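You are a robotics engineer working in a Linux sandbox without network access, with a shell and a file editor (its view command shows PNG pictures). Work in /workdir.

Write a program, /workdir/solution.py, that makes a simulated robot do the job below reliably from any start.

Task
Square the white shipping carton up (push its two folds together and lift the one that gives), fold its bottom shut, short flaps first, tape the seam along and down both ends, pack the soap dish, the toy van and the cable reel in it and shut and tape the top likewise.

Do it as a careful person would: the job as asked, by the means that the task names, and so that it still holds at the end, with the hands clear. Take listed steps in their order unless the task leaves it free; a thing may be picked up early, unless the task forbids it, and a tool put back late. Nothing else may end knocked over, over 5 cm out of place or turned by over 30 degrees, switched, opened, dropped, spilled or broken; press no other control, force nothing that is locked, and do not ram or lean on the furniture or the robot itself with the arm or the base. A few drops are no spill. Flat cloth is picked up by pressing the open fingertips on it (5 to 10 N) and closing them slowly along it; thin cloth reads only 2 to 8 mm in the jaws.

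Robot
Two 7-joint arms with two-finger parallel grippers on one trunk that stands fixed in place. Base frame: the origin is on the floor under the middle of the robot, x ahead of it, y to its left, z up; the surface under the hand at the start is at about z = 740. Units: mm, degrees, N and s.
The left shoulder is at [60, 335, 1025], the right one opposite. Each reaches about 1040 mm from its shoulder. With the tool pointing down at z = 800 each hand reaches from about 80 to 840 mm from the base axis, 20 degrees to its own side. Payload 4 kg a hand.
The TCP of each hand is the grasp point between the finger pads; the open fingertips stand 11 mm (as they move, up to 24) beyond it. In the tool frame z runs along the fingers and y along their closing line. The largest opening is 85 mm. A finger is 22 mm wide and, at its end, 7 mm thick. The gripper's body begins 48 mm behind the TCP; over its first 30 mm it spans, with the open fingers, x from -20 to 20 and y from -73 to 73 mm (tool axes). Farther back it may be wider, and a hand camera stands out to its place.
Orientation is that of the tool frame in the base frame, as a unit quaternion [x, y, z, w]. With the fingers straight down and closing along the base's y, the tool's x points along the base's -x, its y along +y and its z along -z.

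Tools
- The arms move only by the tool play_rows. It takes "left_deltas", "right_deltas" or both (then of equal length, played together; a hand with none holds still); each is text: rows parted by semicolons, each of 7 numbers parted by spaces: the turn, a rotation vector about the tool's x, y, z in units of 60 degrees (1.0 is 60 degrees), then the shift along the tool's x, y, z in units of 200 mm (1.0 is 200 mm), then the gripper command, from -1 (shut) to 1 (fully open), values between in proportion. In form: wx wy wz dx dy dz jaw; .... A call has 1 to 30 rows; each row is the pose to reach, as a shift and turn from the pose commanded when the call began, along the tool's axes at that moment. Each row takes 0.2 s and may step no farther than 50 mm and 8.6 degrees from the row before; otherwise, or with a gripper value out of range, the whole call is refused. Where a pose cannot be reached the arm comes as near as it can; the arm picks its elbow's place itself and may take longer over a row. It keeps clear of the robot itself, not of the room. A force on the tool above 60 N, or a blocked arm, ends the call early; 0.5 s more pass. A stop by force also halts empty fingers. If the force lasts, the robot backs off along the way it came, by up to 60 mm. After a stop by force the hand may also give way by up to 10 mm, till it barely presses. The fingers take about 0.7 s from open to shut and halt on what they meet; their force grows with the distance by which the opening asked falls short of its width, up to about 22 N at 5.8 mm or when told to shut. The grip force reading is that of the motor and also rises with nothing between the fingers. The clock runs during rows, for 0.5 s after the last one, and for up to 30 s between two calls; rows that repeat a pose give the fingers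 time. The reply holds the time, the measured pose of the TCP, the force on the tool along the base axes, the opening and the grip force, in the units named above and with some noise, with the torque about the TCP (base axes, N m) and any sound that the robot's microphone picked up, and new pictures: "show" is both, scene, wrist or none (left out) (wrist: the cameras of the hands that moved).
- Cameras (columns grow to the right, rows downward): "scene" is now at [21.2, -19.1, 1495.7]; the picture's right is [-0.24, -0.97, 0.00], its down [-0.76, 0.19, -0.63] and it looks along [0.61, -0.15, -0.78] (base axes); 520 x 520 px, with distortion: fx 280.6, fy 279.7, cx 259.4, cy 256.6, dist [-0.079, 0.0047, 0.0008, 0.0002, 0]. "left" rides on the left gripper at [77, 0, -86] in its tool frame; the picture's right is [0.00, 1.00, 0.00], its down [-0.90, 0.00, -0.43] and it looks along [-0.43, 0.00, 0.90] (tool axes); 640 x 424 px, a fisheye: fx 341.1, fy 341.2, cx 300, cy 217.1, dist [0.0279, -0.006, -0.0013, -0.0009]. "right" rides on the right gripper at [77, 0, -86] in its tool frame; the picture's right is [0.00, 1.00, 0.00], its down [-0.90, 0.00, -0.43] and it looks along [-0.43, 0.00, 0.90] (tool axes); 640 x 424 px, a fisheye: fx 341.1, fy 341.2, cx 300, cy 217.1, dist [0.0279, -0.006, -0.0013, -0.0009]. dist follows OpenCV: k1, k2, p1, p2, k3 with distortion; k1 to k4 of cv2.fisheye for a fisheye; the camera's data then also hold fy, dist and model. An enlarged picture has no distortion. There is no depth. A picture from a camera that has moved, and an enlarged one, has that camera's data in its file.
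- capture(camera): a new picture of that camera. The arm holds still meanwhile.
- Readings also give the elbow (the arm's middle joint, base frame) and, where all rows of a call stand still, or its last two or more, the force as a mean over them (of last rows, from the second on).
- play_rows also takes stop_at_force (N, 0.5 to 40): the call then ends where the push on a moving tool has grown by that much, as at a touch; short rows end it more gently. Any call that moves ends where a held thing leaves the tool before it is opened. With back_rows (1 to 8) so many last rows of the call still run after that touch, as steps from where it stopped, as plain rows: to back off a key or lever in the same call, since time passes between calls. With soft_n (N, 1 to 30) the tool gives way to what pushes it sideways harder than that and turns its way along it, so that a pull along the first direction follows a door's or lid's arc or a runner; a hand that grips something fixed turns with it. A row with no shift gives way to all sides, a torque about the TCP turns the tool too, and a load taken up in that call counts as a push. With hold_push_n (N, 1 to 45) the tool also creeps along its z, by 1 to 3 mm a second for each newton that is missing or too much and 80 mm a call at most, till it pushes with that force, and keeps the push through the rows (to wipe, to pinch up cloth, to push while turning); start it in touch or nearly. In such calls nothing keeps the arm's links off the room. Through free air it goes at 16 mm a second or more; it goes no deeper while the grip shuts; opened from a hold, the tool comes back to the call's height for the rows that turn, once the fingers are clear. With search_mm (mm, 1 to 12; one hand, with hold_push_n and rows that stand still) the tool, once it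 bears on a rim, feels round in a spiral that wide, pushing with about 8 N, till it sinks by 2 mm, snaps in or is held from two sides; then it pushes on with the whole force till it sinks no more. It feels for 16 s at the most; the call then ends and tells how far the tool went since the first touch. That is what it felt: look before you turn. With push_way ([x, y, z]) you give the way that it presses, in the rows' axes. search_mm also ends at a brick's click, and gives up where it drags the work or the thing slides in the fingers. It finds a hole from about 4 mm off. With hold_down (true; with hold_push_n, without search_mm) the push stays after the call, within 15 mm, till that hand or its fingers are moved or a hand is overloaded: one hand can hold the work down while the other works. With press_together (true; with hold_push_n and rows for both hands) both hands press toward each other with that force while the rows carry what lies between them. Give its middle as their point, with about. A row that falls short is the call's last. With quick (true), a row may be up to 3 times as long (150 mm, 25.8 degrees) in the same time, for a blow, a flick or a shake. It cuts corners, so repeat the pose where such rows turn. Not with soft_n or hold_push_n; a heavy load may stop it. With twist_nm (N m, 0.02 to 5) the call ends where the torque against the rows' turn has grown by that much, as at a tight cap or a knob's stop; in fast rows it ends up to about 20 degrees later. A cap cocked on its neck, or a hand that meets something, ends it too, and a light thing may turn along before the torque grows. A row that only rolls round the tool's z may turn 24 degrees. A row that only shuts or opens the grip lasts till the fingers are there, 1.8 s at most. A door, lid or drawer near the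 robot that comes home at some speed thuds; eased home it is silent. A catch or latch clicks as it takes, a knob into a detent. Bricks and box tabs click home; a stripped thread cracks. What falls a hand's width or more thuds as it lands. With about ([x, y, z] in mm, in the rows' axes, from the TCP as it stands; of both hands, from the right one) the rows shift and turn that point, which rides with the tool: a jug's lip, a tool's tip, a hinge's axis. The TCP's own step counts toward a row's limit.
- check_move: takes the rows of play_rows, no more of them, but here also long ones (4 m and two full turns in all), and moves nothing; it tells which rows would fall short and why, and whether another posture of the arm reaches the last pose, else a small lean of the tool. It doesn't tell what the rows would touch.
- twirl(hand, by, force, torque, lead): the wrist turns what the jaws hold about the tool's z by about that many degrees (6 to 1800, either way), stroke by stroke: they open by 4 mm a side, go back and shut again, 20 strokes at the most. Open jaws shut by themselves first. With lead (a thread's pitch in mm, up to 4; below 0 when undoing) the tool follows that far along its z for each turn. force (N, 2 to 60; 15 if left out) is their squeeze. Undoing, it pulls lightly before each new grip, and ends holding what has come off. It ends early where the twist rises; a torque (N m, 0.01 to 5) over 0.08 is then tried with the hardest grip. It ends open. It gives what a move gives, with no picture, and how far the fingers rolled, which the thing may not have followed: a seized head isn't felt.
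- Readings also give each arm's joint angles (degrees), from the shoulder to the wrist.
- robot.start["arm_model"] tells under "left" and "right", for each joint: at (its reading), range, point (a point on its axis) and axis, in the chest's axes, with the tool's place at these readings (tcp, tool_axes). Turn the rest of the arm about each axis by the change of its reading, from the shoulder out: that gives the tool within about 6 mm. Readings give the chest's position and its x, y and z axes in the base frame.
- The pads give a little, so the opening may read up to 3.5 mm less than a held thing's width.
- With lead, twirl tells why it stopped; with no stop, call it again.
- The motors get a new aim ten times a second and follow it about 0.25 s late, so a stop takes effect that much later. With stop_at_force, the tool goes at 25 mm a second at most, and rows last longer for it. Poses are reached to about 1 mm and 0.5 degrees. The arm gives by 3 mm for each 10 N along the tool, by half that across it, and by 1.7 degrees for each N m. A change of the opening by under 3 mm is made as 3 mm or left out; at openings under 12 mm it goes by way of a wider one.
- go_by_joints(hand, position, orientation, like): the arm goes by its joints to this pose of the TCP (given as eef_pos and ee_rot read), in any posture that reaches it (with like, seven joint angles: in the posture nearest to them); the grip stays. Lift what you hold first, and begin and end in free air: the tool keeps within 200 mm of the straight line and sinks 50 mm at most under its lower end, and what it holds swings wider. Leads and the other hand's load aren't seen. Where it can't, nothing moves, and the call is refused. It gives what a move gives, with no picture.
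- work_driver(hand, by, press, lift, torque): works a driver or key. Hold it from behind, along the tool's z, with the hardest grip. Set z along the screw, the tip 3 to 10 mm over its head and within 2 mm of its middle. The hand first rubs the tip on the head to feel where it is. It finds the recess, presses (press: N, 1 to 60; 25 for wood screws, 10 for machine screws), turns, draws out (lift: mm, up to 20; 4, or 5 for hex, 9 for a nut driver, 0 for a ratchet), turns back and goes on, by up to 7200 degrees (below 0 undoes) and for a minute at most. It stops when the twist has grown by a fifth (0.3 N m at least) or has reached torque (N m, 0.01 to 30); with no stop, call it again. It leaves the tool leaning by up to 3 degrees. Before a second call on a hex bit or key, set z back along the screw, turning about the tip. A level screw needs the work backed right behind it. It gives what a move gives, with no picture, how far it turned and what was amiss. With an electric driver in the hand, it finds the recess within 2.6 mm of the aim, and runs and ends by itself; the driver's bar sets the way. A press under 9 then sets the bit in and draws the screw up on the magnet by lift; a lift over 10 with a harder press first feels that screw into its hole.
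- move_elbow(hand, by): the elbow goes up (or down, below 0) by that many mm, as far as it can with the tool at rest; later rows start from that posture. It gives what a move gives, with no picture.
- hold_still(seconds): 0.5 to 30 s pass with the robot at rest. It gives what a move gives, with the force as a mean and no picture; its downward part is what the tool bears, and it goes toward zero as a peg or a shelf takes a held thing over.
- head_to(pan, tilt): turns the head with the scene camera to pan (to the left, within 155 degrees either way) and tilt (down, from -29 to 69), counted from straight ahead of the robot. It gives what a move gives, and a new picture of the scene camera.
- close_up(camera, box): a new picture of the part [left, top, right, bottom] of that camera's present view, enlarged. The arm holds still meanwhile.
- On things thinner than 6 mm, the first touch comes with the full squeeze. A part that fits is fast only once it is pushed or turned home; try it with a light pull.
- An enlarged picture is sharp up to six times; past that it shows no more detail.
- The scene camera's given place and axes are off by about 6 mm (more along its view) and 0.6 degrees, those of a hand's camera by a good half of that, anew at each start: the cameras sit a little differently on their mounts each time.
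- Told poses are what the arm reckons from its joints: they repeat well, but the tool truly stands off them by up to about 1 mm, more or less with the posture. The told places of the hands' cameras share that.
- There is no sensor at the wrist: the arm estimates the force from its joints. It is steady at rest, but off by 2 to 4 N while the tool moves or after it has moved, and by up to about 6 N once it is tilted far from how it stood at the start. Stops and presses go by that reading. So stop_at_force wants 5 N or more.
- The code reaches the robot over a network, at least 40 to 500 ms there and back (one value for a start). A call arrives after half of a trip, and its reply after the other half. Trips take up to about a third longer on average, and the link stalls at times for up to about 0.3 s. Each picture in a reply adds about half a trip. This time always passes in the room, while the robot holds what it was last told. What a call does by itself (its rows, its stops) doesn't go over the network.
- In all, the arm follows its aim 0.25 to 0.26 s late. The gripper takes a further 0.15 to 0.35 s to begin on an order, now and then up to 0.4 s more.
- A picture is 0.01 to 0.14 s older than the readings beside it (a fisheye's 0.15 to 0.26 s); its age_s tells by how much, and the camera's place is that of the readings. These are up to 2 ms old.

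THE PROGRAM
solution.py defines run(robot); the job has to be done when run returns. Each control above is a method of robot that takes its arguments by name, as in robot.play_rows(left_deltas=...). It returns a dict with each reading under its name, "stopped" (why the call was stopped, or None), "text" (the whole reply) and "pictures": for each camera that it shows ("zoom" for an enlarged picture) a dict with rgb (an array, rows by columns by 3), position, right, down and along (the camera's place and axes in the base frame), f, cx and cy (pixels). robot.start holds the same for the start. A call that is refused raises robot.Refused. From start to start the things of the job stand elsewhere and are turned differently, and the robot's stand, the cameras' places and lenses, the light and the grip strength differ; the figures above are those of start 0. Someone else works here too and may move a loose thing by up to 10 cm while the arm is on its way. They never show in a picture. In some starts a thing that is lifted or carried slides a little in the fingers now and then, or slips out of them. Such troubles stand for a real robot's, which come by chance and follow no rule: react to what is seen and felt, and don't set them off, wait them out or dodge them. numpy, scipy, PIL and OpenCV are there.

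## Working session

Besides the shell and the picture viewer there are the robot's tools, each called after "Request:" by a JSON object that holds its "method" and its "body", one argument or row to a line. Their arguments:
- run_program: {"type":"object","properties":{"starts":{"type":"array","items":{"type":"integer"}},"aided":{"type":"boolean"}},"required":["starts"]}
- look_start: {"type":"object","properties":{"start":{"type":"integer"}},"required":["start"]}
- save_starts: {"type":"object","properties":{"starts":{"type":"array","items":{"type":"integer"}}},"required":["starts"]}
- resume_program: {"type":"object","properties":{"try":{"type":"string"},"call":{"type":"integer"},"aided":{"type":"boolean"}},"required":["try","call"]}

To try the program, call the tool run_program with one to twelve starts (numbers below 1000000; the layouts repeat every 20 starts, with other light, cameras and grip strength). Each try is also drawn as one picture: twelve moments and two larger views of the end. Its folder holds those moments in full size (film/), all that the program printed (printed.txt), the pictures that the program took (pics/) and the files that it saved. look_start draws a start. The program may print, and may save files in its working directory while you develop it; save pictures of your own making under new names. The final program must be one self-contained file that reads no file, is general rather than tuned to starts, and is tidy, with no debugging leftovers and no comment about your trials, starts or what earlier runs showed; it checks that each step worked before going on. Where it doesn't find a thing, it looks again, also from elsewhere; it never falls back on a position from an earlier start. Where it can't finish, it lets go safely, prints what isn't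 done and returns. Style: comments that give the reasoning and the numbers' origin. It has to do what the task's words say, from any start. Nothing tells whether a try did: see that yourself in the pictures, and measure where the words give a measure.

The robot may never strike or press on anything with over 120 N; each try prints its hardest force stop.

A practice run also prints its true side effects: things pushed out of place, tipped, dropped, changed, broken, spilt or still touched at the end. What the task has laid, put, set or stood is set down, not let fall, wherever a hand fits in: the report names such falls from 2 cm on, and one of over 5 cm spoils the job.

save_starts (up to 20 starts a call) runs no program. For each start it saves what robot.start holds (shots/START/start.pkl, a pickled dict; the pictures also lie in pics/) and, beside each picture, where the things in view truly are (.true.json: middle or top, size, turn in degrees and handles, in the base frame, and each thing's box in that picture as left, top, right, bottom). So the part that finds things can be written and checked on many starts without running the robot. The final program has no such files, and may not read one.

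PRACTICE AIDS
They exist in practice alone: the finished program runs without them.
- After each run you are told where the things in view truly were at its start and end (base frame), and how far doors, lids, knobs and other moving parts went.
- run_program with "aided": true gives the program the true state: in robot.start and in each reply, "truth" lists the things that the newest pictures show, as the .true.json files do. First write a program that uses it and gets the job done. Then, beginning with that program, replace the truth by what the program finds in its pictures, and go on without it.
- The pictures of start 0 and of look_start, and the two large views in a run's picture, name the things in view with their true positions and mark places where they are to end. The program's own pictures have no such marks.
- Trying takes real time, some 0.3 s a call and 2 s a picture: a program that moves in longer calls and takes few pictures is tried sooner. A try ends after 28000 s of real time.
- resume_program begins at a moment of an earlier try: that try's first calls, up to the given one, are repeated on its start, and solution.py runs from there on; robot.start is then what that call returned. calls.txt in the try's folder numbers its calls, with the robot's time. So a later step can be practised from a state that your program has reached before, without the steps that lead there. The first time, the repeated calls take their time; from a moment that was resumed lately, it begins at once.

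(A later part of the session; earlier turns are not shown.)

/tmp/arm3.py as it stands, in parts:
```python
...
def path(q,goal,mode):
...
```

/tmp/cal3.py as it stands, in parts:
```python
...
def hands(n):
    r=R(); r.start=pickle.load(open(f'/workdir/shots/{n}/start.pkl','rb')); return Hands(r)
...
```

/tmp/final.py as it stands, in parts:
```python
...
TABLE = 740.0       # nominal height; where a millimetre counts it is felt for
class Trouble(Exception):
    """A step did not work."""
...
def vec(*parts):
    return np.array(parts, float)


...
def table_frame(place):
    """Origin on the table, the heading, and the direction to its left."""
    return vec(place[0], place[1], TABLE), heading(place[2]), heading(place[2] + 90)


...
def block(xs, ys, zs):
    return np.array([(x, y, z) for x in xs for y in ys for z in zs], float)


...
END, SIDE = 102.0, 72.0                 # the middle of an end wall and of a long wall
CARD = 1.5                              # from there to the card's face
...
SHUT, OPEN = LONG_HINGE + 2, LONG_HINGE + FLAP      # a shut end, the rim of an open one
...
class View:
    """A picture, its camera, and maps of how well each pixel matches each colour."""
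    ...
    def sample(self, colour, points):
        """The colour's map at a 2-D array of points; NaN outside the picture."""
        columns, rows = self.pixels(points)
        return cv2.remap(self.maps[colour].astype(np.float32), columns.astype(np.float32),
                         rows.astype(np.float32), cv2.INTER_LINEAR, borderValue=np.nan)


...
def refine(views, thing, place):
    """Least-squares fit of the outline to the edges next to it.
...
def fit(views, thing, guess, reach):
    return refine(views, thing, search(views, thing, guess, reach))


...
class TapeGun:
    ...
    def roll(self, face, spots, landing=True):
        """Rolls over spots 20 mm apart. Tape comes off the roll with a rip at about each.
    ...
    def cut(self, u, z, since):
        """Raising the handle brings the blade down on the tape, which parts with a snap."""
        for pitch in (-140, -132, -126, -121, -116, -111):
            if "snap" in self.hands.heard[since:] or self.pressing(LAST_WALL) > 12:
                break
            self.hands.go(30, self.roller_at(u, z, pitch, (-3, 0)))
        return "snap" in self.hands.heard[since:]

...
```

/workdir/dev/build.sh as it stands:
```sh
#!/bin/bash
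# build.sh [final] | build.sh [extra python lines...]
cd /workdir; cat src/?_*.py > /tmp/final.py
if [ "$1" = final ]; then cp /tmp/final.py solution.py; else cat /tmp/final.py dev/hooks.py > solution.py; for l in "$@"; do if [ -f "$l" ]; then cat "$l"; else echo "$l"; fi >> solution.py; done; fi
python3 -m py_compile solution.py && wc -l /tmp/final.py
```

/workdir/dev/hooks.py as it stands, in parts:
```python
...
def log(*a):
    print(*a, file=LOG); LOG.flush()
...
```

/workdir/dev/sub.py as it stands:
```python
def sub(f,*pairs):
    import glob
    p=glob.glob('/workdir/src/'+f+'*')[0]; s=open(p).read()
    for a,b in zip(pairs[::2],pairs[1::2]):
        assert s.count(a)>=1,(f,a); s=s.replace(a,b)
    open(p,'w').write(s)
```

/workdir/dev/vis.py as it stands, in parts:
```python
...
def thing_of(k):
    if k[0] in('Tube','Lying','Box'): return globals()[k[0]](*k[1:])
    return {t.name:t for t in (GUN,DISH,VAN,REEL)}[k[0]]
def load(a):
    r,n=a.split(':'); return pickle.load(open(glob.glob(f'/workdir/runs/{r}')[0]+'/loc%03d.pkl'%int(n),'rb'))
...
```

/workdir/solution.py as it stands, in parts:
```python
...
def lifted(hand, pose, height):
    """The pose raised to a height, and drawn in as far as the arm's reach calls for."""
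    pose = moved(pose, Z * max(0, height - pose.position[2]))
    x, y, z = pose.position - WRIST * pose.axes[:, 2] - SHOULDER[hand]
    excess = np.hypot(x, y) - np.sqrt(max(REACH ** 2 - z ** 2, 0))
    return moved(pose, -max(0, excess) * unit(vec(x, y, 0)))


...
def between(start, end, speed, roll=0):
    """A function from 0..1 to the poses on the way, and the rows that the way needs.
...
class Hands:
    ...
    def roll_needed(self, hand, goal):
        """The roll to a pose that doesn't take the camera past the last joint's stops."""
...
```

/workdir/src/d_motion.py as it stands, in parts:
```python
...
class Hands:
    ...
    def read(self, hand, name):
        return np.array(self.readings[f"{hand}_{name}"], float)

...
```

View /tmp/m.png

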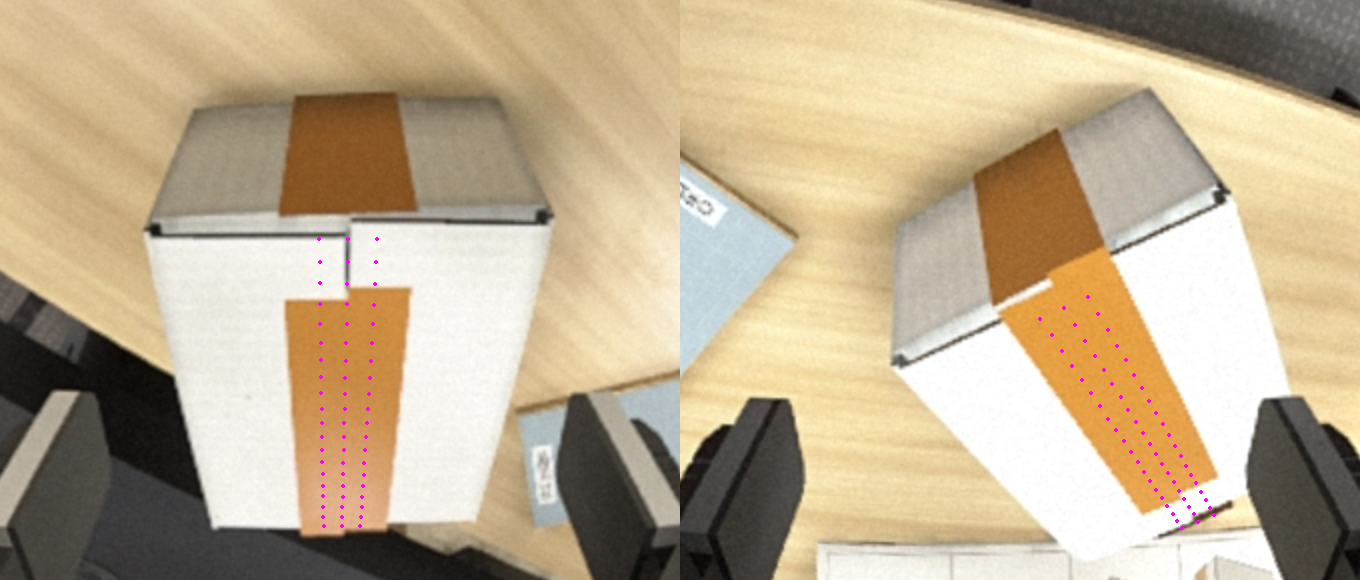

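```bash
cd /workdir && cat > /tmp/tp.py <<'EOF'
import sys,re,os; sys.path.insert(0,'/workdir/dev')
from vis import *
from multiprocessing import Pool
jobs=[]
for r in sorted(glob.glob('/workdir/runs/0[456][0-9]_*')):
    if int(r.split('/')[-1][:3])<48 or not os.path.exists(r+'/log.txt'): continue
    L=open(r+'/log.txt').read().split('\n')
    for i,l in enumerate(L):
        m=re.match(r'\s+LOC (\d+) Box \S+ 90 90 2 ',l)
        if m and i+1<len(L) and ('-- done 5' in L[i+1] or '-- done 14' in L[i+1] or 'does not cover' in L[i+1]): jobs.append((r.split('/')[-1]+':'+m[1],L[i+1][:12]))
def work(j):
    d=load(j[0]); th=thing_of(d['thing']); vs=[View(p) for p in d['pics']]
    pl,sh=fit(vs,th,d['guess'],d['reach']); out=[]
    for v,side in zip(vs,(1,-1)):
        p=refine([v],th,pl)[0]
        o,al,ac=table_frame(p); c=vec(*p[:2],TABLE)+Z*th.centre
        S=v.sample('brown',np.array([c+block(range(-90,91,20),(s,),SHUT+vec(0))@[al,ac,Z] for s in (-10,0,10)]))
        E=v.sample('brown',np.array([c+block([side*(END+CARD)],(s,),SHUT+vec(-15,-35,-57))@[al,ac,Z] for s in (-10,0,10)]))
        out.append((S,E))
    return j,out
with Pool(4) as P: R=P.map(work,jobs)
pickle.dump(R,open('/tmp/tp.pkl','wb'))
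print(len(R))
for j,out in R:
    s=[''.join(map(str,(S>0.5).sum(axis=0))) for S,E in out]; e=[''.join(map(str,(E>0.5).sum(axis=0))) for S,E in out]
    near=s[1][:5]+s[0][5:]
    if near!='3'*10 or e!=['333']*2: print(j,s,e)
EOF
time python3 /tmp/tp.py
```

```text
135
('048_start23:19', '-- done 5 ca') ['0000023333', '3333333333'] ['333', '333']
('048_start23:43', '-- done 14 c') ['0000003333', '3333333333'] ['333', '333']
('049_start48:43', '-- done 14 c') ['0000003333', '3333333333'] ['333', '333']
('050_start60:43', '-- done 14 c') ['3200033333', '3333333333'] ['333', '233']
('050_start65:44', '-- done 14 c') ['2310033333', '3333333333'] ['233', '333']
('050_start71:20', '-- done 5 ca') ['0000023333', '3333333333'] ['333', '333']
('050_start71:45', '-- done 14 c') ['0000001333', '3333333333'] ['333', '333']
('053_start73:43', '-- done 14 c') ['0000023333', '3333333333'] ['333', '333']
('053_start77:30', '-- done 5 ca') ['0000013333', '3333333333'] ['333', '333']
('053_start77:54', '-- done 14 c') ['0000023333', '3333333333'] ['333', '333']
('053_start81:45', '-- done 14 c') ['0000003333', '3333333333'] ['333', '333']
('056_start85:26', '-- done 5 ca') ['0000023333', '3333333333'] ['333', '333']
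('056_start85:51', '-- done 14 c') ['3200003333', '3333333333'] ['333', '333']
('056_start89:45', '-- done 14 c') ['0000003333', '3333333333'] ['333', '333']
('056_start92:20', '-- done 5 ca') ['0000013333', '3333333333'] ['333', '333']
('056_start93:44', '!! TROUBLE 4') ['1010013333', '0300233332'] ['333', '033']
('056_start93:63', '-- done 14 c') ['2102333333', '3333333332'] ['333', '233']
('060_start101:43', '-- done 14 c') ['0003333310', '3333333301'] ['333', '333']
('060_start98:44', '-- done 14 c') ['0000033333', '3333333332'] ['333', '233']
real	0m12.179s
user	0m22.161s
sys	0m1.456s
```

```bash
cd /workdir && for r in runs/060_* runs/056_start93; do echo "$r"; grep -E "LOC [0-9]+ tape gun 1 guess \[0 0 20 0\]|^== (5|14)|TROUBLE" $r/log.txt | sed -e 's/.*seen//' -e 's/!! TROUBLE.*:[0-9]* /!!/' | cut -c1-60 | tr '\n' ' '; echo; done
```

```text
runs/060_start101
== 5 tape the bottom  [10.5 -1.6 38.2 -9.8] 0.86 == 14 tape the top  [11.4 -1.6 38.4 -9.4] 0.87 
runs/060_start102
== 5 tape the bottom  [21.8 3.6 37.4 -15.4] 0.86 == 14 tape the top  [21.9 4.4 37.2 -15.2] 0.87 
runs/060_start108
== 5 tape the bottom  [3.9 3.2 37.5 -6.4] 0.88 == 14 tape the top  [5.3 3.4 37.2 -6.4] 0.87 
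runs/060_start109
== 5 tape the bottom  [14.4 3.6 4.3 -6.0] 0.91  [17.4 3.9 39.0 -10.7] 0.88 == 14 tape the top  [12.3 6.6 20.6 -21.9] 0.91  [10.9 11.1 35.7 -22.4] 0.90 !!the tape was not cut  [15.7 2.9 3.5 -6.8] 0.91  [17.6 4.9 40.2 -12.1] 0.90 
runs/060_start110
== 5 tape the bottom  [4.0 -6.7 -0.4 -13.8] 0.91  [4.9 -7.1 36.9 -15.5] 0.88 == 14 tape the top  [4.1 -5.8 -0.4 -14.2] 0.91  [4.2 -6.2 38.4 -15.7] 0.88 
runs/060_start111
== 5 tape the bottom  [11.3 4.4 36.9 -0.6] 0.87 == 14 tape the top  [10.5 4.9 36.5 0.5] 0.87 
runs/060_start112
== 5 tape the bottom  [7.0 2.5 0.1 -10.5] 0.91  [5.8 2.5 38.1 -10.2] 0.88 == 14 tape the top !!the held thing left the tool; the commanded pose is now th  [7.7 2.1 37.3 -11.3] 0.87 
runs/060_start113
== 5 tape the bottom  [0.7 -1.0 2.6 -6.7] 0.92  [2.4 0.3 38.0 -7.4] 0.88 == 14 tape the top  [2.5 -0.1 2.5 -7.2] 0.91  [1.5 -0.1 40.9 -9.1] 0.90 
runs/060_start114
== 5 tape the bottom  [10.7 -3.7 1.3 1.5] 0.91  [12.7 -2.0 39.2 -1.5] 0.90 == 14 tape the top  [11.8 -2.7 1.3 2.2] 0.92  [12.7 -2.5 39.0 -0.7] 0.88 !!the held thing left the tool; the commanded pose is now th !!joint 3, 5 at its end (1 is at the shoulder); short by 6.0 
runs/060_start115
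== 5 tape the bottom  [10.3 2.8 11.4 -7.1] 0.90  [14.2 5.2 38.6 -12.7] 0.90 == 14 tape the top  [10.3 2.6 3.3 -7.8] 0.91  [13.7 5.2 39.9 -13.7] 0.88 
runs/060_start116
== 5 tape the bottom  [-2.3 6.2 1.9 -0.3] 0.91  [-1.7 5.9 37.2 -2.7] 0.86 == 14 tape the top  [-5.4 8.3 11.3 -12.1] 0.91  [-6.3 13.4 33.4 -12.8] 0.90  [-6.2 13.5 35.7 -13.2] 0.90 !!the tape was not cut  [-3.4 6.6 -0.4 -0.5] 0.90  [-4.5 6.3 26.2 -0.5] 0.90  [-2.8 5.0 37.5 -2.0] 0.88 
runs/060_start98
== 5 tape the bottom  [16.8 8.5 38.1 -7.8] 0.88 == 14 tape the top  [11.9 7.4 3.4 -2.7] 0.91  [13.9 9.9 40.2 -6.8] 0.88 
runs/056_start93
== 5 tape the bottom  [18.6 -2.8 36.7 -10.4] 0.87 == 14 tape the top  [16.2 -1.0 15.2 -16.9] 0.91  [17.1 2.2 41.2 -19.7] 0.87 !!the tape does not cover the seam and both ends  [19.6 -3.5 36.5 -11.6] 0.87 !!the held thing left the tool; the commanded pose is now th 
```

```bash
cd /workdir && cat > /tmp/ed.py <<'EOF'
import sys; sys.path.insert(0,'/workdir/dev')
from sub import sub
sub('g','''# A face of the carton: the way to press on it (along the seam, upward), the force, and the
# step in mm by which to feel for it. Tape takes from 4 N on; 8 N on a wall open the jaws.
Face = namedtuple("Face", "way force step")
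FIRST_WALL = Face(vec(1, 0), 5.2, 2)
SEAM = Face(vec(0, -1), 6.5, 1.5)
LAST_WALL = Face(vec(-1, 0), 5.2, 2)
''','''# A face of the carton: the way to press on it (along the seam, upward), the force to aim at
# and the most, and the step in mm by which to feel for it. Tape takes from 4 N on, and 8 N on
# a wall open the jaws. Along the seam the hand tilts, and the reading drifts by up to 3 N.
Face = namedtuple("Face", "way force most step")
FIRST_WALL = Face(vec(1, 0), 5.2, 5.7, 2)
SEAM = Face(vec(0, -1), 6.5, 9.5, 1.5)
LAST_WALL = Face(vec(-1, 0), 5.2, 5.7, 2)
''',
'''        Till that is heard the roller goes in step by step, but to little more than its
        force, and not so far that the gun prises the jaws open. When it lands on a face it
        begins eight steps short, and allows for the force reading's error.
''','''        Till that is heard the roller goes in step by step, but only up to the face's most
        force, and not so far that the gun prises the jaws open. When it lands on a face it
        begins eight steps short, and allows 2 N for the force reading's error.
''',
'''            most = face.force + (2.5 if landing and number == 0 else 0.5)
''','''            most = face.most + (2 if landing and number == 0 else 0)
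''',
'''        since = len(hands.heard)
        self.roll(LAST_WALL, [(wall, z, -149) for z in (-13, -31, -50)])
        parted = self.cut(wall, -52, since)
''','''        self.roll(LAST_WALL, [(wall, z, -149) for z in (-13, -31, -50)])
        sounds, parted = hands.heard[begun:], self.cut(wall, -52)
''',
'''        if "snap" in hands.heard[begun:since]:
            raise Trouble("the tape tore on the way")
        self.strips += 1
''','''        if "rip" not in sounds:
            raise Trouble("the tape did not take")
        if "snap" in sounds:
            raise Trouble("the tape tore on the way")
        self.strips += 1
''',
'''    def cut(self, u, z, since):
        """Raising the handle brings the blade down on the tape, which parts with a snap."""
''','''    def cut(self, u, z):
        """Raising the handle brings the blade down on the tape, which parts with a snap."""
        since = len(self.hands.heard)
''',
'''            """A fit to that one view takes out the error of its camera."""
''','''            """A fit to that one view takes out the error of its camera. Two of three lines
            have to be brown, since the dark slit of a bare seam can look so too."""
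''',
'''            return (view.sample("brown", np.array(lines)) > 0.5).any(axis=0)
''','''            return np.median(view.sample("brown", np.array(lines)), axis=0) > 0.5
''')
EOF
cat dev/sub.py; python3 /tmp/ed.py && dev/build.sh final
```

```text
def sub(f,*pairs):
    import glob
    p=glob.glob('/workdir/src/'+f+'*')[0]; s=open(p).read()
    for a,b in zip(pairs[::2],pairs[1::2]):
        assert s.count(a)>=1,(f,a); s=s.replace(a,b)
    open(p,'w').write(s)
1712 /tmp/final.py
```

```bash
cd /workdir && cat src/a_geom.py src/b_things.py; sed -n 120,400p src/f_carton.py
```

```text
"""Square up a flat carton, shut and tape its bottom, pack it, shut and tape its top.

Units are mm, degrees, N and s, in the base frame. A thing's place on the table is
(x, y, heading). The carton is headed along its seams, toward the left hand's end.
"""
import re
from collections import namedtuple
from contextlib import suppress
from functools import partial
from itertools import product

import cv2
import numpy as np
from scipy.spatial.transform import Rotation

X, Y, Z = np.eye(3)
HANDS = ("left", "right")
TABLE = 740.0       # nominal height; where a millimetre counts it is felt for


class Trouble(Exception):
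    """A step did not work."""


class OutOfReach(Trouble):
    """An arm fell short of a pose."""


# ---------------------------------------------------------------- geometry

def vec(*parts):
    return np.array(parts, float)


def unit(v):
    return v / np.linalg.norm(v, axis=-1, keepdims=True)


def cos_sin(degrees):
    return np.cos(np.radians(degrees)), np.sin(np.radians(degrees))


def wrap(degrees, period=360):
    return (degrees + period / 2) % period - period / 2


def heading(degrees):
    return vec(*cos_sin(degrees), 0)


def heading_of(v):
    return np.degrees(np.arctan2(v[1], v[0]))


def turn_by(rotation_vector):
    return Rotation.from_rotvec(np.radians(rotation_vector)).as_matrix()


def turn_of(matrix):
    return np.degrees(Rotation.from_matrix(matrix).as_rotvec())


def tool_axes(z, x):
    """Tool frame with the fingers along z and the camera's side toward x."""
    z = unit(z)
    x = unit(x - z * (x @ z))
    return np.column_stack([x, np.cross(z, x), z])


def table_frame(place):
    """Origin on the table, the heading, and the direction to its left."""
    return vec(place[0], place[1], TABLE), heading(place[2]), heading(place[2] + 90)


# ---------------------------------------------------------------- the things

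def block(xs, ys, zs):
    return np.array([(x, y, z) for x in xs for y in ys for z in zs], float)


def drum(x, y, radius, zs):
    return np.array([vec(x, y, z) + radius * heading(a) for a in range(0, 360, 30) for z in zs])


class Thing:
    """A coloured shape: convex solids in a frame that stands on the table."""

    spacing = 14        # between the outline's probes
    enough = 0.45       # share of the outline that has to lie on an edge

    def __init__(self, name, colour, shape, turns=range(-24, 25, 6)):
        self.name, self.colour, self.shape = name, colour, shape
        self.turns = turns

    def variants(self, guess):
        """The places at a guessed spot that a search begins with."""
        return [vec(*guess[:2], guess[2] + turn, *guess[3:]) for turn in self.turns]

    def solids(self, place):
        origin, along, across = table_frame(place)
        return [origin + solid @ [along, across, Z] for solid in self.shape]

    def layers(self, place):
        """The outlines to look for, each as a colour and its solids."""
        return [(self.colour, self.solids(place))]


class Fingers(Thing):
    """A hand's open fingers: the pads and their backs. Their place is a shift in tool axes,
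    counted from where their dark outline shows to a camera that sits as told."""

    spacing = 4

    def __init__(self, hand):
        parts = (((-9, 12), (42.5, 49.5), (-27, 9.2)), ((-5.5, 8.5), (49.5, 55), (-27, 0.7)))
        super().__init__("fingers", "dark",
                         [block(*part) * (1, side, 1) for part in parts for side in (-1, 1)])
        self.hand = hand

    def solids(self, place):
        return [self.hand.position + (solid + place) @ self.hand.axes.T for solid in self.shape]


# The carton measures 200 x 140 x 100, in 4 mm card, with 70 mm flaps. From its centre:
END, SIDE = 102.0, 72.0                 # the middle of an end wall and of a long wall
CARD = 1.5                              # from there to the card's face
SHORT_HINGE, LONG_HINGE = 47.5, 51.5    # the creases of the short and of the long flaps
FLAP = 70.0
SHUT, OPEN = LONG_HINGE + 2, LONG_HINGE + FLAP      # a shut end, the rim of an open one
# From close by, much of its outline shows against the white leaflet, so less of it must do.


class Tube(Thing):
    """The carton before it is square: it lies on a long wall, with its flaps out.

    Its place is that of this wall, headed along it toward the left fold. The place's
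    fourth number is the angle in that fold: 2 when flat, 90 when square.
    """

    spacing, enough = 25, 0.3
    centre = SIDE + CARD

    def __init__(self):
        super().__init__("carton", "white", None)

    def variants(self, guess):
        return [vec(*guess[:2], guess[2] + turn, angle)
                for turn in self.turns for angle in (2, 25, 45, 65, 80, 90)]

    def solids(self, place):
        c, s = cos_sin(place[3])
        rise = vec(-2 * SIDE * c, 0, 2 * SIDE * s)
        wall = block((-100, END), (-OPEN, OPEN), (1, 4))
        self.shape = [np.vstack([wall, wall + rise])]
        return super().solids(place)


class Lying(Thing):
    """The square carton on a long wall. Its bottom end, open or shut, faces the robot."""

    spacing, enough = 25, 0.3
    centre = SIDE + CARD    # above the table

    def __init__(self, bottom):
        super().__init__("carton", "white", [
            block((-END - CARD, END + CARD), (-OPEN, bottom), (0, 2 * self.centre))])


class Box(Thing):
    """The standing carton: the height of its centre, and how far the short and the
    long flaps of its upper end are folded in (0 is upright, 90 shut)."""

    spacing, enough = 20, 0.3

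    def __init__(self, centre, short, long):
        self.centre, self.short, self.long = centre, short, long
        shape = [block((-END - CARD, END + CARD), (-SIDE - CARD, SIDE + CARD),
                       (0, centre + LONG_HINGE))]
        for out, span, half, hinge, angle in ((X, Y * SIDE, END, SHORT_HINGE, short),
                                              (Y, X * END, SIDE, LONG_HINGE, long)):
            c, s = cos_sin(angle)
            shape += [np.array([side * out * (half - r * s) + Z * (centre + hinge + r * c) + corner
                                for r in (0, FLAP) for corner in (-span, span)])
                      for side in (-1, 1) if angle < 90]
        super().__init__("carton", "white", shape)


# The gun lies on its side. Its frame is at the middle of its bounding box, 29 mm up,
# with x from the handle to the roller. Its handle and the roll's hub are blue.
GUN_HALF = 29
GUN = Thing("tape gun", "blue", [block((-153, -26), (-27, -7), (17, 41)),
                                 drum(38, 9.5, 37, (52, 54))], range(0, 360, 8))
GUN.enough = 0.65       # lying the wrong way up, it still has half of that outline
ROLL, ROLL_RADIUS = vec(38, 9.5, 0), 53


class FallenGun(Thing):
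    """The gun as it may lie after a fall: its handle, its roll of tape and the hub.

    Its place is that of the roll's middle, and goes on with how far the nose points up and
    how far the gun is turned about its length. At 0 the hub is up, at 180 the side plate.
    At 90 either way it stands on the roll's rim, and only then can it rock.
    """

    enough = 0.4        # from straight above, the roll's side is as pale as the table

    def __init__(self):
        super().__init__(GUN.name, None, None)

    def variants(self, guess):
        if len(guess) > 3:      # the head, looking aslant, has told the attitude
            return super().variants(guess)
        return [vec(*guess[:2], turn, *attitude) for turn in range(0, 360, 4)
                for attitude in ((0, 0), (0, 180), (0, 90), (20, -90), (35, -90))]

    @staticmethod
    def turned(place):
        return 90 * round(place[4] / 90)

    def points(self, points, place):
        origin, along, across = table_frame(place)
        turned = self.turned(place)
        height, pitch = (ROLL_RADIUS, place[3]) if turned % 180 else (GUN_HALF, 3.5 * turned / 180)
        axes = np.column_stack([along, across, Z]) @ turn_by(-pitch * Y) @ turn_by(turned * X)
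        return origin + Z * height + (points - ROLL) @ axes.T

    def layers(self, place):
        handle, hub = (solid - GUN_HALF * Z for solid in GUN.shape)
        roll = drum(*ROLL[:2], ROLL_RADIUS, (-24, 24))
        if self.turned(place) == 180:   # the plate hides the handle's root and half of the roll
            handle[:, 0] = np.minimum(handle[:, 0], -34)
            hub, roll = (np.maximum(solid * (1, 1, -1), (-99, 17, -99)) for solid in (hub, roll))
        parts = [("blue", handle), ("orange", roll), ("blue", hub)]
        return [(colour, [self.points(solid, place)])
                for colour, solid in parts[:2 if self.turned(place) % 180 else 3]]


# The goods lie on a board, and are headed along their length.
BOARD = 9
DISH = Thing("soap dish", "teal", [block((-44, 44), (-26, 26), (BOARD + 2, BOARD + 22))],
             range(0, 180, 15))
VAN = Thing("toy van", "red", [np.vstack([block((-38, 38), (-16, 16), (BOARD + 6, BOARD + 22)),
                                          block((-30, 30), (-16, 16), (BOARD + 36,))])],
            range(0, 180, 15))
REEL = Thing("cable reel", "yellow", [drum(0, 0, 24.5, (BOARD, BOARD + 30))], (0,))


        self.hands.go(40, *(at(angle, (-7, -3)) for angle in np.linspace(start, end, 12)))
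        self.hands.wait(dwell)
        self.hands.go(40, *(at(angle, (2, -1)) for angle in np.linspace(end, 90, 10)),
                      150, {"left": self.on_back_wall(90, 60)})

    def square(self):
        """The creases spring back by 50 degrees. Held at their limit of 135 for some
        seconds, they come to rest at 90."""
        for dwell in (10, 20, 30, None):
            self.place = self.scene.find(self.shape, self.place, 180)
            angle = self.place[3]
            if 85 < angle < 100:
                self.shape, self.place = Lying(OPEN), self.place[:3]
                return
            if dwell and angle < 65:
                self.open_up()
                self.overfold(90, 135, dwell)
            elif dwell and angle < 90:
                self.hands.travel({"left": self.on_back_wall(angle, 25)})
                self.hands.go(25, {"left": self.on_back_wall(angle, -7)})
                self.overfold(angle, 135, dwell)
        raise Trouble(f"the walls stand at {angle:.0f} degrees")

    # ------------------------------------------------------------ moving and turning

    def pinch_poses(self, place, gap):
        """Shut fingertips on the two end walls, above the centre of gravity. The hands lean
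        out to clear the flaps; at the end of an arm's reach only as far as they must."""
        def finger(hand, side):
            point = centre + side * along * (END + CARD + gap) + 25 * Z
            poses = (tips_at(point, leaning(side * along, lean, along), edge=-side)
                     for lean in (18, 9))
            return min(poses, key=lambda pose: strain(hand, moved(pose, 130 * Z), 0))

        centre, along, _ = self.frame(place)
        return {hand: finger(hand, side) for hand, side in zip(HANDS, (1, -1))}

    def squeeze(self, poses_at, gap):
        """Closes both hands on the end walls, and checks that the carton is between them."""
        self.hands.go(120, poses_at(12), 25, poses_at(gap))
        left, right = (self.hands.held_back(hand) for hand in HANDS)
        if not 3 < (left - right) @ self.frame()[1] < 22:
            raise Trouble("the hands did not meet the carton's end walls")

    def bring_to(self, berth):
        """Lifts the carton just off the table between two fingertips, and sets it there."""
        if self.berth is berth:
            return
        at, self.berth = self.pinch_poses, None
        self.approach(lambda place: all_moved(at(place, 25), 130 * Z))
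        if not self.is_at(berth, 12, 4):
            self.hands.go(at(self.place, 20))
            self.squeeze(lambda gap: at(self.place, gap), -5)       # about 8 N
            way = [all_moved(at(place, -5), 12 * Z) for place in np.linspace(self.place, berth, 9)]
            self.hands.go(30, way[0], 70, *way[1:], 25, all_moved(way[-1], -13 * Z),
                          40, at(berth, 12), 200, all_moved(at(berth, 25), 60 * Z))
            self.place = berth
        self.berth = berth

    def clamp_poses(self, place, height, roll, gap):
        """Half-open fingers on the end walls, leaning out by 50 degrees, and rolled about
        the carton's length. Their two tips make the carton follow the roll."""
        origin, along, _ = table_frame(place)
        up = turn_by(roll * along) @ Z
        point = origin + Z * height + up * 28       # keeps the hands off the table
        return {hand: tips_at(point + side * along * (END + CARD + gap),
                              tool_axes(-side * along - 0.84 * up, up), 40, edge=1)
                for hand, side in zip(HANDS, (1, -1))}

    def roll_over(self, before, after, rolls):
        """Turns the carton about its length, from one height of its centre to another."""
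        def at(height, roll, gap):
            return self.clamp_poses(self.place, height, roll, gap)

        self.hands.go(at(before + 30, 10, 30), at(before + 30, rolls[0], 30),
                      at(before, rolls[0], 25))
        self.squeeze(lambda gap: at(before, rolls[0], gap), -6)         # about 9 N
        # The carton's corners swing on a circle; the centre stays so high that they clear.
        steps = np.linspace(0, 90, 13)
        way = [at(before * cos_sin(a)[0] + after * cos_sin(a)[1] + 10, roll, -6)
               for a, roll in zip(steps, np.linspace(*rolls, len(steps)))]
        self.hands.go(40, way[0], 100, *way[1:], 25, at(after - 3, rolls[1], -6),
                      40, at(after, rolls[1], 25), 200, at(after + 60, 10, 45))

    def quarter_turn(self, after, away):
        """Turns the carton's upper side away from the robot or toward it, and looks from
        the ends whether it has come to its new shape. The wrists reach from a roll of
        -38 degrees (toward the robot) to +52."""
        def stance(place, shape):
            return all_moved(self.clamp_poses(place, shape.centre, 0, 40), 110 * Z)

        def likeness(shape):
            """Part of the wrong shape fits too, but only some centimetres aside."""
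            place, share = fit(views, shape, self.place, 80)
            return share - np.linalg.norm(place[:2] - self.place[:2]) / 100

        before = self.shape
        self.approach(lambda place: stance(place, before))
        try:
            self.roll_over(before.centre, after.centre, (-38, 52) if away else (52, -38))
        except Trouble:
            self.hands.retreat()
        self.hands.travel(stance(self.place, after), TABLE)
        views = self.hands.look(*HANDS)
        self.shape = max((before, after), key=likeness)
        if self.shape is before:
            raise Trouble("the carton did not turn")

    # ------------------------------------------------------------ flaps

    def flap_poses(self, place, short, angle, gap=0):
        """A shut fingertip on the outer face of each short or long flap. The two push
        against each other, so the light carton stays where it is."""
        centre, along, across = self.frame(place)
        if short:       # upright toward the end, to dip into the carton
            way, half, hinge, tilt = along, END, SHORT_HINGE, np.interp(angle, (60, 120), (15, 0))
        else:           # leaning toward the end, when the fingertips come close together
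            way, half, hinge, tilt = across, SIDE, LONG_HINGE, np.interp(angle, (0, 60), (10, 25))
        c, s = cos_sin(angle)
        poses = {}
        for hand, out in zip(HANDS, (way, -way)):
            point, normal = centre + out * (half - 49 * s) + Z * (hinge + 49 * c), out * c + Z * s
            camera = camera_side(hand, centre + out * half, heading_of(out))
            axes = leaning(out, tilt, heading(camera))
            stand_off = CARD + gap + abs(normal @ axes[:, :2]) @ (PAD, 7)
            poses[hand] = tips_at(point + normal * stand_off, axes)
        return poses

    def push_on_flaps(self):
        return max(np.linalg.norm(self.hands.read(hand, "force")) for hand in HANDS)

    def fold_short_flaps(self, dwell=16):
        """They spring back by 55 degrees, and have to rest flat for the long ones to
        pass over them. So they are folded far into the carton, and held there."""
        def at(angle, gap=0):
            return self.flap_poses(self.place, True, angle, gap)

        self.approach(lambda place: all_moved(self.flap_poses(place, True, 0, 30), 90 * Z))
        self.hands.go(at(0, 25), 100, *(at(angle) for angle in np.linspace(0, 152, 20)))
        self.hands.wait(dwell)
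        self.hands.go(100, *(at(angle) for angle in np.linspace(152, 80, 9)), 200, at(80, 60))
        self.shape = Box(self.shape.centre, 90, self.shape.long)

    def fold_long_flaps(self):
        """Folds them flat for a while. They rise to about 50 degrees again, which is low
        enough for one hand to press both down."""
        def at(angle, gap=0, place=None):
            return self.flap_poses(self.place if place is None else place, False, angle, gap)

        self.approach(lambda place: all_moved(at(0, 70, place), 90 * Z))
        # From outside and below the tips, so that flaps which lean outward are caught too.
        self.hands.go(all_moved(at(0, 70), -22 * Z), 120, all_moved(at(0, 5), -15 * Z),
                      *(at(angle) for angle in (0, 7, 14, 21)))
        for angle in (26, 32):
            self.hands.go(60, at(angle))
            if self.push_on_flaps() > 18:       # free flaps take 7 N
                self.hands.go(at(0, 25))
                return False
        self.hands.go(100, *(at(angle) for angle in np.linspace(37.5, 90, 8)), 10, at(90, -4))
        flat = all(1 < self.hands.held_back(hand)[2] < 7.5 for hand in HANDS)
        self.hands.wait(10)
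        self.hands.go(100, *(at(angle) for angle in np.linspace(90, 37.5, 8)), 200, at(37.5, 40))
        self.shape = Box(self.shape.centre, 90, 50)
        if not flat:
            raise Trouble("the long flaps did not both lie flat")
        return True

    def shut_long_flaps(self):
        """Where they run against the short flaps' edges, those are folded in once more."""
        for dwell in (25, 30):
            if self.fold_long_flaps():
                return
            self.fold_short_flaps(dwell)
        if not self.fold_long_flaps():
            raise Trouble("the long flaps do not pass over the short ones")

    def spread_long_flaps(self):
        """Bends them outward, because the hand with its camera is wider than the carton.
        Both cameras face the robot, away from what stands behind."""
        def at(angle, gap=0, place=None):
            centre, _, across = self.frame(place)
            c, s = cos_sin(angle)
            poses = {}
            for hand, out, tilt in zip(HANDS, (-across, across), (15 * c, 25)):
                camera = camera_side(hand, centre + out * SIDE, heading_of(across))
                axes, normal = leaning(out, tilt, heading(camera)), Z * s - out * c
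                reach = np.interp(angle, (0, 40), (57, 40))     # away from the flap's tip
                point = centre + out * (SIDE + reach * s) + Z * (LONG_HINGE + reach * c)
                stand_off = CARD + gap + abs(normal @ axes[:, :2]) @ (PAD, 7)
                poses[hand] = tips_at(point + normal * stand_off, axes)
            return poses

        self.approach(lambda place: all_moved(at(0, 0, place), 110 * Z))
        self.hands.go(all_moved(at(0, 12), 30 * Z), 80, at(0, 12),
                      *(at(angle) for angle in np.linspace(0, 80, 11)))
        self.hands.wait(2)
        self.hands.go(100, *(at(angle) for angle in np.linspace(80, 30, 7)),
                      200, all_moved(at(30), 70 * Z))
        self.shape = Box(self.shape.centre, 0, -40)
        self.hands.park("left")
```

```bash
cd /workdir && cat src/h_pack.py
```

```text
# ---------------------------------------------------------------- packing

FLOOR = 7       # the inside of the shut bottom, above the table

# For each of the goods: its width in the jaws, the fingertips' height above its foot, the
# hand's tilt toward its camera, where it is lowered (along and across the carton), the
# camera's heading there (from the carton's), and how far it is then slid along.
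Packing = namedtuple("Packing", "width tips tilt spot camera slide")
# The hand's linkage is 136 mm wide, so upright it stays within 30 mm of the middle. The van
# pushes the dish on toward one end, and the reel gets to the other in a leaning hand. The
# van, the tallest, ends in the middle, where the short flaps don't dip.
PACKING = {DISH: Packing(54, 4, 0, (-31, -16), 90, 0),
           VAN: Packing(32, 7, 0, (28, -16), 90, -28),
           REEL: Packing(48, 6, 15, (66, 10), 205, 0)}


class Packer:
    """The right hand takes the goods into the open carton, which the left hand watches."""

    def __init__(self, hands, scene, carton):
        self.hands, self.scene, self.carton = hands, scene, carton
        self.places = {}        # where the goods that are still to pack were last seen
        self.taken = None       # the one that has left its place

    @staticmethod
    def holding(thing, foot, camera, opening):
        """The pose that holds a thing with the middle of its foot at a point."""
        how = PACKING[thing]
        axes = leaning(heading(camera), how.tilt, heading(camera))
        return {"right": Pose(foot + Z * (how.tips + fingertip(how.width)), axes, opening)}

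    def on_board(self, thing, place, height, opening):
        """Of the two ways round, the one that turns the camera away from the carton."""
        foot = table_frame(place)[0] + Z * (BOARD + height)
        away = heading_of(foot - self.carton.frame()[0])
        first = away if thing is REEL else away + wrap(place[2] - away, 180)
        camera = camera_side("right", foot, first)
        if thing is not REEL:
            camera = first if abs(camera - first) < 10 else first + 180
        return self.holding(thing, foot, camera, opening)

    def in_carton(self, thing, u, height, opening=0, place=None):
        how, place = PACKING[thing], self.carton.place if place is None else place
        origin, along, across = table_frame(place)
        foot = origin + along * u + across * how.spot[1] + Z * (FLOOR + height)
        return self.holding(thing, foot, place[2] + how.camera, opening)

    def hover(self, thing, opening):
        """Looks at a thing and at its neighbours from above, and returns its place."""
        self.places[thing] = self.scene.approach(
            thing, self.places[thing], lambda place: self.on_board(thing, place, 140, opening))
        for other in self.places.keys() - {thing}:
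            seen = locate(self.scene.views, other, self.places[other], 120)
            if seen is not None:
                self.places[other] = seen
        return self.places[thing]

    def has_room(self, thing, place, opening):
        """Whether the fingers, 12.5 mm thick, keep 5 mm from the other goods."""
        origin, along, across = table_frame(place)
        outside = opening / 2 + 12.5
        corners = origin + block((-PAD, 0, PAD), (-outside, outside), (0,)) @ [along, across, Z]
        hulls = [cv2.convexHull(other.solids(self.places[other])[0][:, :2].astype(np.float32))
                 for other in self.places.keys() - {thing}]
        return all(cv2.pointPolygonTest(hull, (x, y), True) < -5
                   for hull in hulls for x, y, _ in corners)

    def push_out(self, thing, place):
        """Pushes a crowded thing along its length, with half-open fingers against its end,
        till they will fit beside it."""
        hands, width = self.hands, PACKING[thing].width
        behind = thing.shape[0][:, 0].max() + PAD + 10
        for shift in sorted(range(-85, 86, 10), key=abs):
            way = np.sign(shift) * heading(place[2])
            start, end = place - behind * way, place + abs(shift) * way
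            if self.has_room(thing, start, width - 22) and self.has_room(thing, end, width + 22):
                break
        else:
            raise Trouble(f"there is no room round the {thing.name}")
        low = self.on_board(thing, start, 0, width - 22)
        hands.travel(all_moved(low, 50 * Z))
        if hands.go(low, stop_at_force=10):
            raise Trouble(f"there is no room behind the {thing.name}")
        hands.go(40, all_moved(low, (abs(shift) + 15) * way), all_moved(low, abs(shift) * way))
        self.places[thing] = end

    def pick(self, thing):
        hands, width = self.hands, PACKING[thing].width
        hands.park("right")
        place = self.hover(thing, width + 22)
        if not self.has_room(thing, place, width + 22):
            self.push_out(thing, place)
            place = self.hover(thing, width + 22)
        hands.travel(self.on_board(thing, place, 140, width + 22))
        hands.go(self.on_board(thing, place, 45, width + 22))
        blocked = hands.go(self.on_board(thing, place, 0, width + 22), stop_at_force=10)
        if blocked or not 20 < hands.grip("right", 0) < width + 10:
            hands.grip("right", width + 22)
            raise Trouble(f"the {thing.name} was not caught")
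        hands.laden.add("right")
        self.taken = thing
        hands.go(80, self.on_board(thing, place, 50, 0))

    def let_go(self):
        hands = self.hands
        hands.laden.discard("right")
        hands.grip("right", hands.pose("right").opening + 10)
        hands.go(40, {"right": moved(hands.aim["right"], 30 * Z)})

    def put_back(self):
        thing, place = self.taken, self.places[self.taken]
        self.hands.travel(self.on_board(thing, place, 50, 0))
        self.hands.go(self.on_board(thing, place, -25, 0), stop_at_force=7)
        self.let_go()
        self.taken = None

    def over_carton(self, thing, opening):
        def stance(place):
            watch = moved(self.carton.flap_poses(place, True, 0, 90)["left"], 110 * Z)
            return {"left": watch._replace(opening=85),
                    **self.in_carton(thing, PACKING[thing].spot[0], 190, opening, place)}

        self.carton.approach(stance)

    def lower(self, thing, u):
        """Down till the thing stands. Returns how far above the floor its foot was due."""
        goal = self.in_carton(thing, u, -25)
        if not self.hands.go(goal, stop_at_force=7):
            raise Trouble(f"the {thing.name} did not meet the carton's floor")
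        return self.hands.pose("right").position[2] - goal["right"].position[2] - 25

    def set_down(self, thing):
        hands, how = self.hands, PACKING[thing]
        self.over_carton(thing, 0)
        for u in how.spot[0] + vec(0, -6, 6):   # it may meet a neighbour, or the hand a flap
            hands.go(120, self.in_carton(thing, u, 55))
            height = self.lower(thing, u)
            if height < 18:
                break
        else:
            raise Trouble(f"something is in the {thing.name}'s way")
        if how.slide:
            hands.go(30, *(self.in_carton(thing, u + way, height + 3) for way in (0, how.slide)))
            self.lower(thing, u + how.slide)
        self.let_go()
        hands.go(150, self.in_carton(thing, u + how.slide, 190, hands.aim["right"].opening))

    def is_inside(self, thing, view):
        """Whether 3 square centimetres of its colour show in the carton."""
        origin, along, across = table_frame(self.carton.place)
        grid = block(range(-95, 96, 5), range(-65, 66, 5), (FLOOR + 20,)) @ [along, across, Z]
        return (view.sample(thing.colour, (origin + grid)[None]) > 0.5).sum() * 25 > 300

    def has_ended_inside(self, thing):
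        """Looks for a thing that is neither at its old place nor in the hand."""
        self.over_carton(thing, 85)
        if any(self.is_inside(thing, view) for view in self.scene.views):
            return True
        self.places[thing] = self.scene.find(thing, self.places[thing], 450)
        centre, along, across = self.carton.frame()
        off = table_frame(self.places[thing])[0] - centre
        return abs(off @ along) < END and abs(off @ across) < SIDE

    def pack(self, thing):
        if not (self.taken is thing and self.has_ended_inside(thing)):
            self.pick(thing)
            self.set_down(thing)
            if not any(self.is_inside(thing, view) for view in self.hands.look(*HANDS)):
                raise Trouble(f"the {thing.name} is not to be seen in the carton")
        del self.places[thing]
```

```bash
cd /workdir && cat > /tmp/ed.py <<'EOF'
import sys; sys.path.insert(0,'/workdir/dev')
from sub import sub
sub('d','''        """Stations up to a height, across, and down to the goals."""
        up = {hand: lifted(hand, self.aim[hand], height) for hand in goals}
        ways = {hand: between(up[hand], lifted(hand, goal, height), 235,
                              roll or self.roll_needed(hand, goal)) for hand, goal in goals.items()}
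''','''        """Stations up to a height, across, and down to the goals. A given roll picks the
        way round, in place of the one that suits the usual posture."""
        up = {hand: lifted(hand, self.aim[hand], height) for hand in goals}
        ways = {hand: between(up[hand], lifted(hand, goal, height), 235,
                              self.roll_needed(hand, goal) if roll is None else roll)
                for hand, goal in goals.items()}
''')
sub('g','''        aslant = 14 * over.all()
''','''        roll, aslant = 120 if over.any() else None, 14 if over.all() else 0
''','HIGH + 60, 120 * over.any()))','HIGH + 60, roll))')
EOF
python3 /tmp/ed.py && dev/build.sh final && awk 'length>100' solution.py; python3 -m pyflakes solution.py 2>&1 | head; cp solution.py /tmp/final_061.py; rm -rf /tmp/src_061; cp -r src /tmp/src_061; diff <(cat /tmp/src_060/?_*.py) solution.py
```

```text
1714 /tmp/final.py
python3.13: No module named pyflakes
641c641,642
<         """Stations up to a height, across, and down to the goals."""
---
>         """Stations up to a height, across, and down to the goals. A given roll picks the
>         way round, in place of the one that suits the usual posture."""
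644c645,646
<                               roll or self.roll_needed(hand, goal)) for hand, goal in goals.items()}
---
>                               self.roll_needed(hand, goal) if roll is None else roll)
>                 for hand, goal in goals.items()}
1074,1079c1076,1082
< # A face of the carton: the way to press on it (along the seam, upward), the force, and the
< # step in mm by which to feel for it. Tape takes from 4 N on; 8 N on a wall open the jaws.
< Face = namedtuple("Face", "way force step")
< FIRST_WALL = Face(vec(1, 0), 5.2, 2)
< SEAM = Face(vec(0, -1), 6.5, 1.5)
< LAST_WALL = Face(vec(-1, 0), 5.2, 2)
---
> # A face of the carton: the way to press on it (along the seam, upward), the force to aim at
> # and the most, and the step in mm by which to feel for it. Tape takes from 4 N on, and 8 N on
> # a wall open the jaws. Along the seam the hand tilts, and the reading drifts by up to 3 N.
> Face = namedtuple("Face", "way force most step")
> FIRST_WALL = Face(vec(1, 0), 5.2, 5.7, 2)
> SEAM = Face(vec(0, -1), 6.5, 9.5, 1.5)
> LAST_WALL = Face(vec(-1, 0), 5.2, 5.7, 2)
1288c1291
<         aslant = 14 * over.all()
---
>         roll, aslant = 120 if over.any() else None, 14 if over.all() else 0
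1290c1293
<             hands.go(240, *hands.way_over(at(25, self.droop), HIGH + 60, 120 * over.any()))
---
>             hands.go(240, *hands.way_over(at(25, self.droop), HIGH + 60, roll))
1341c1344
<         Till that is heard the roller goes in step by step, but to little more than its
---
>         Till that is heard the roller goes in step by step, but only up to the face's most
1343c1346
<         begins eight steps short, and allows for the force reading's error.
---
>         begins eight steps short, and allows 2 N for the force reading's error.
1350c1353
<             most = face.force + (2.5 if landing and number == 0 else 0.5)
---
>             most = face.most + (2 if landing and number == 0 else 0)
1366c1369
<     def cut(self, u, z, since):
---
>     def cut(self, u, z):
1367a1371
>         since = len(self.hands.heard)
1402d1405
<         since = len(hands.heard)
1404c1407
<         parted = self.cut(wall, -52, since)
---
>         sounds, parted = hands.heard[begun:], self.cut(wall, -52)
1407c1410,1412
<         if "snap" in hands.heard[begun:since]:
---
>         if "rip" not in sounds:
>             raise Trouble("the tape did not take")
>         if "snap" in sounds:
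1421c1426,1427
<             """A fit to that one view takes out the error of its camera."""
---
>             """A fit to that one view takes out the error of its camera. Two of three lines
>             have to be brown, since the dark slit of a bare seam can look so too."""
1425c1431
<             return (view.sample("brown", np.array(lines)) > 0.5).any(axis=0)
---
>             return np.median(view.sample("brown", np.array(lines)), axis=0) > 0.5
```

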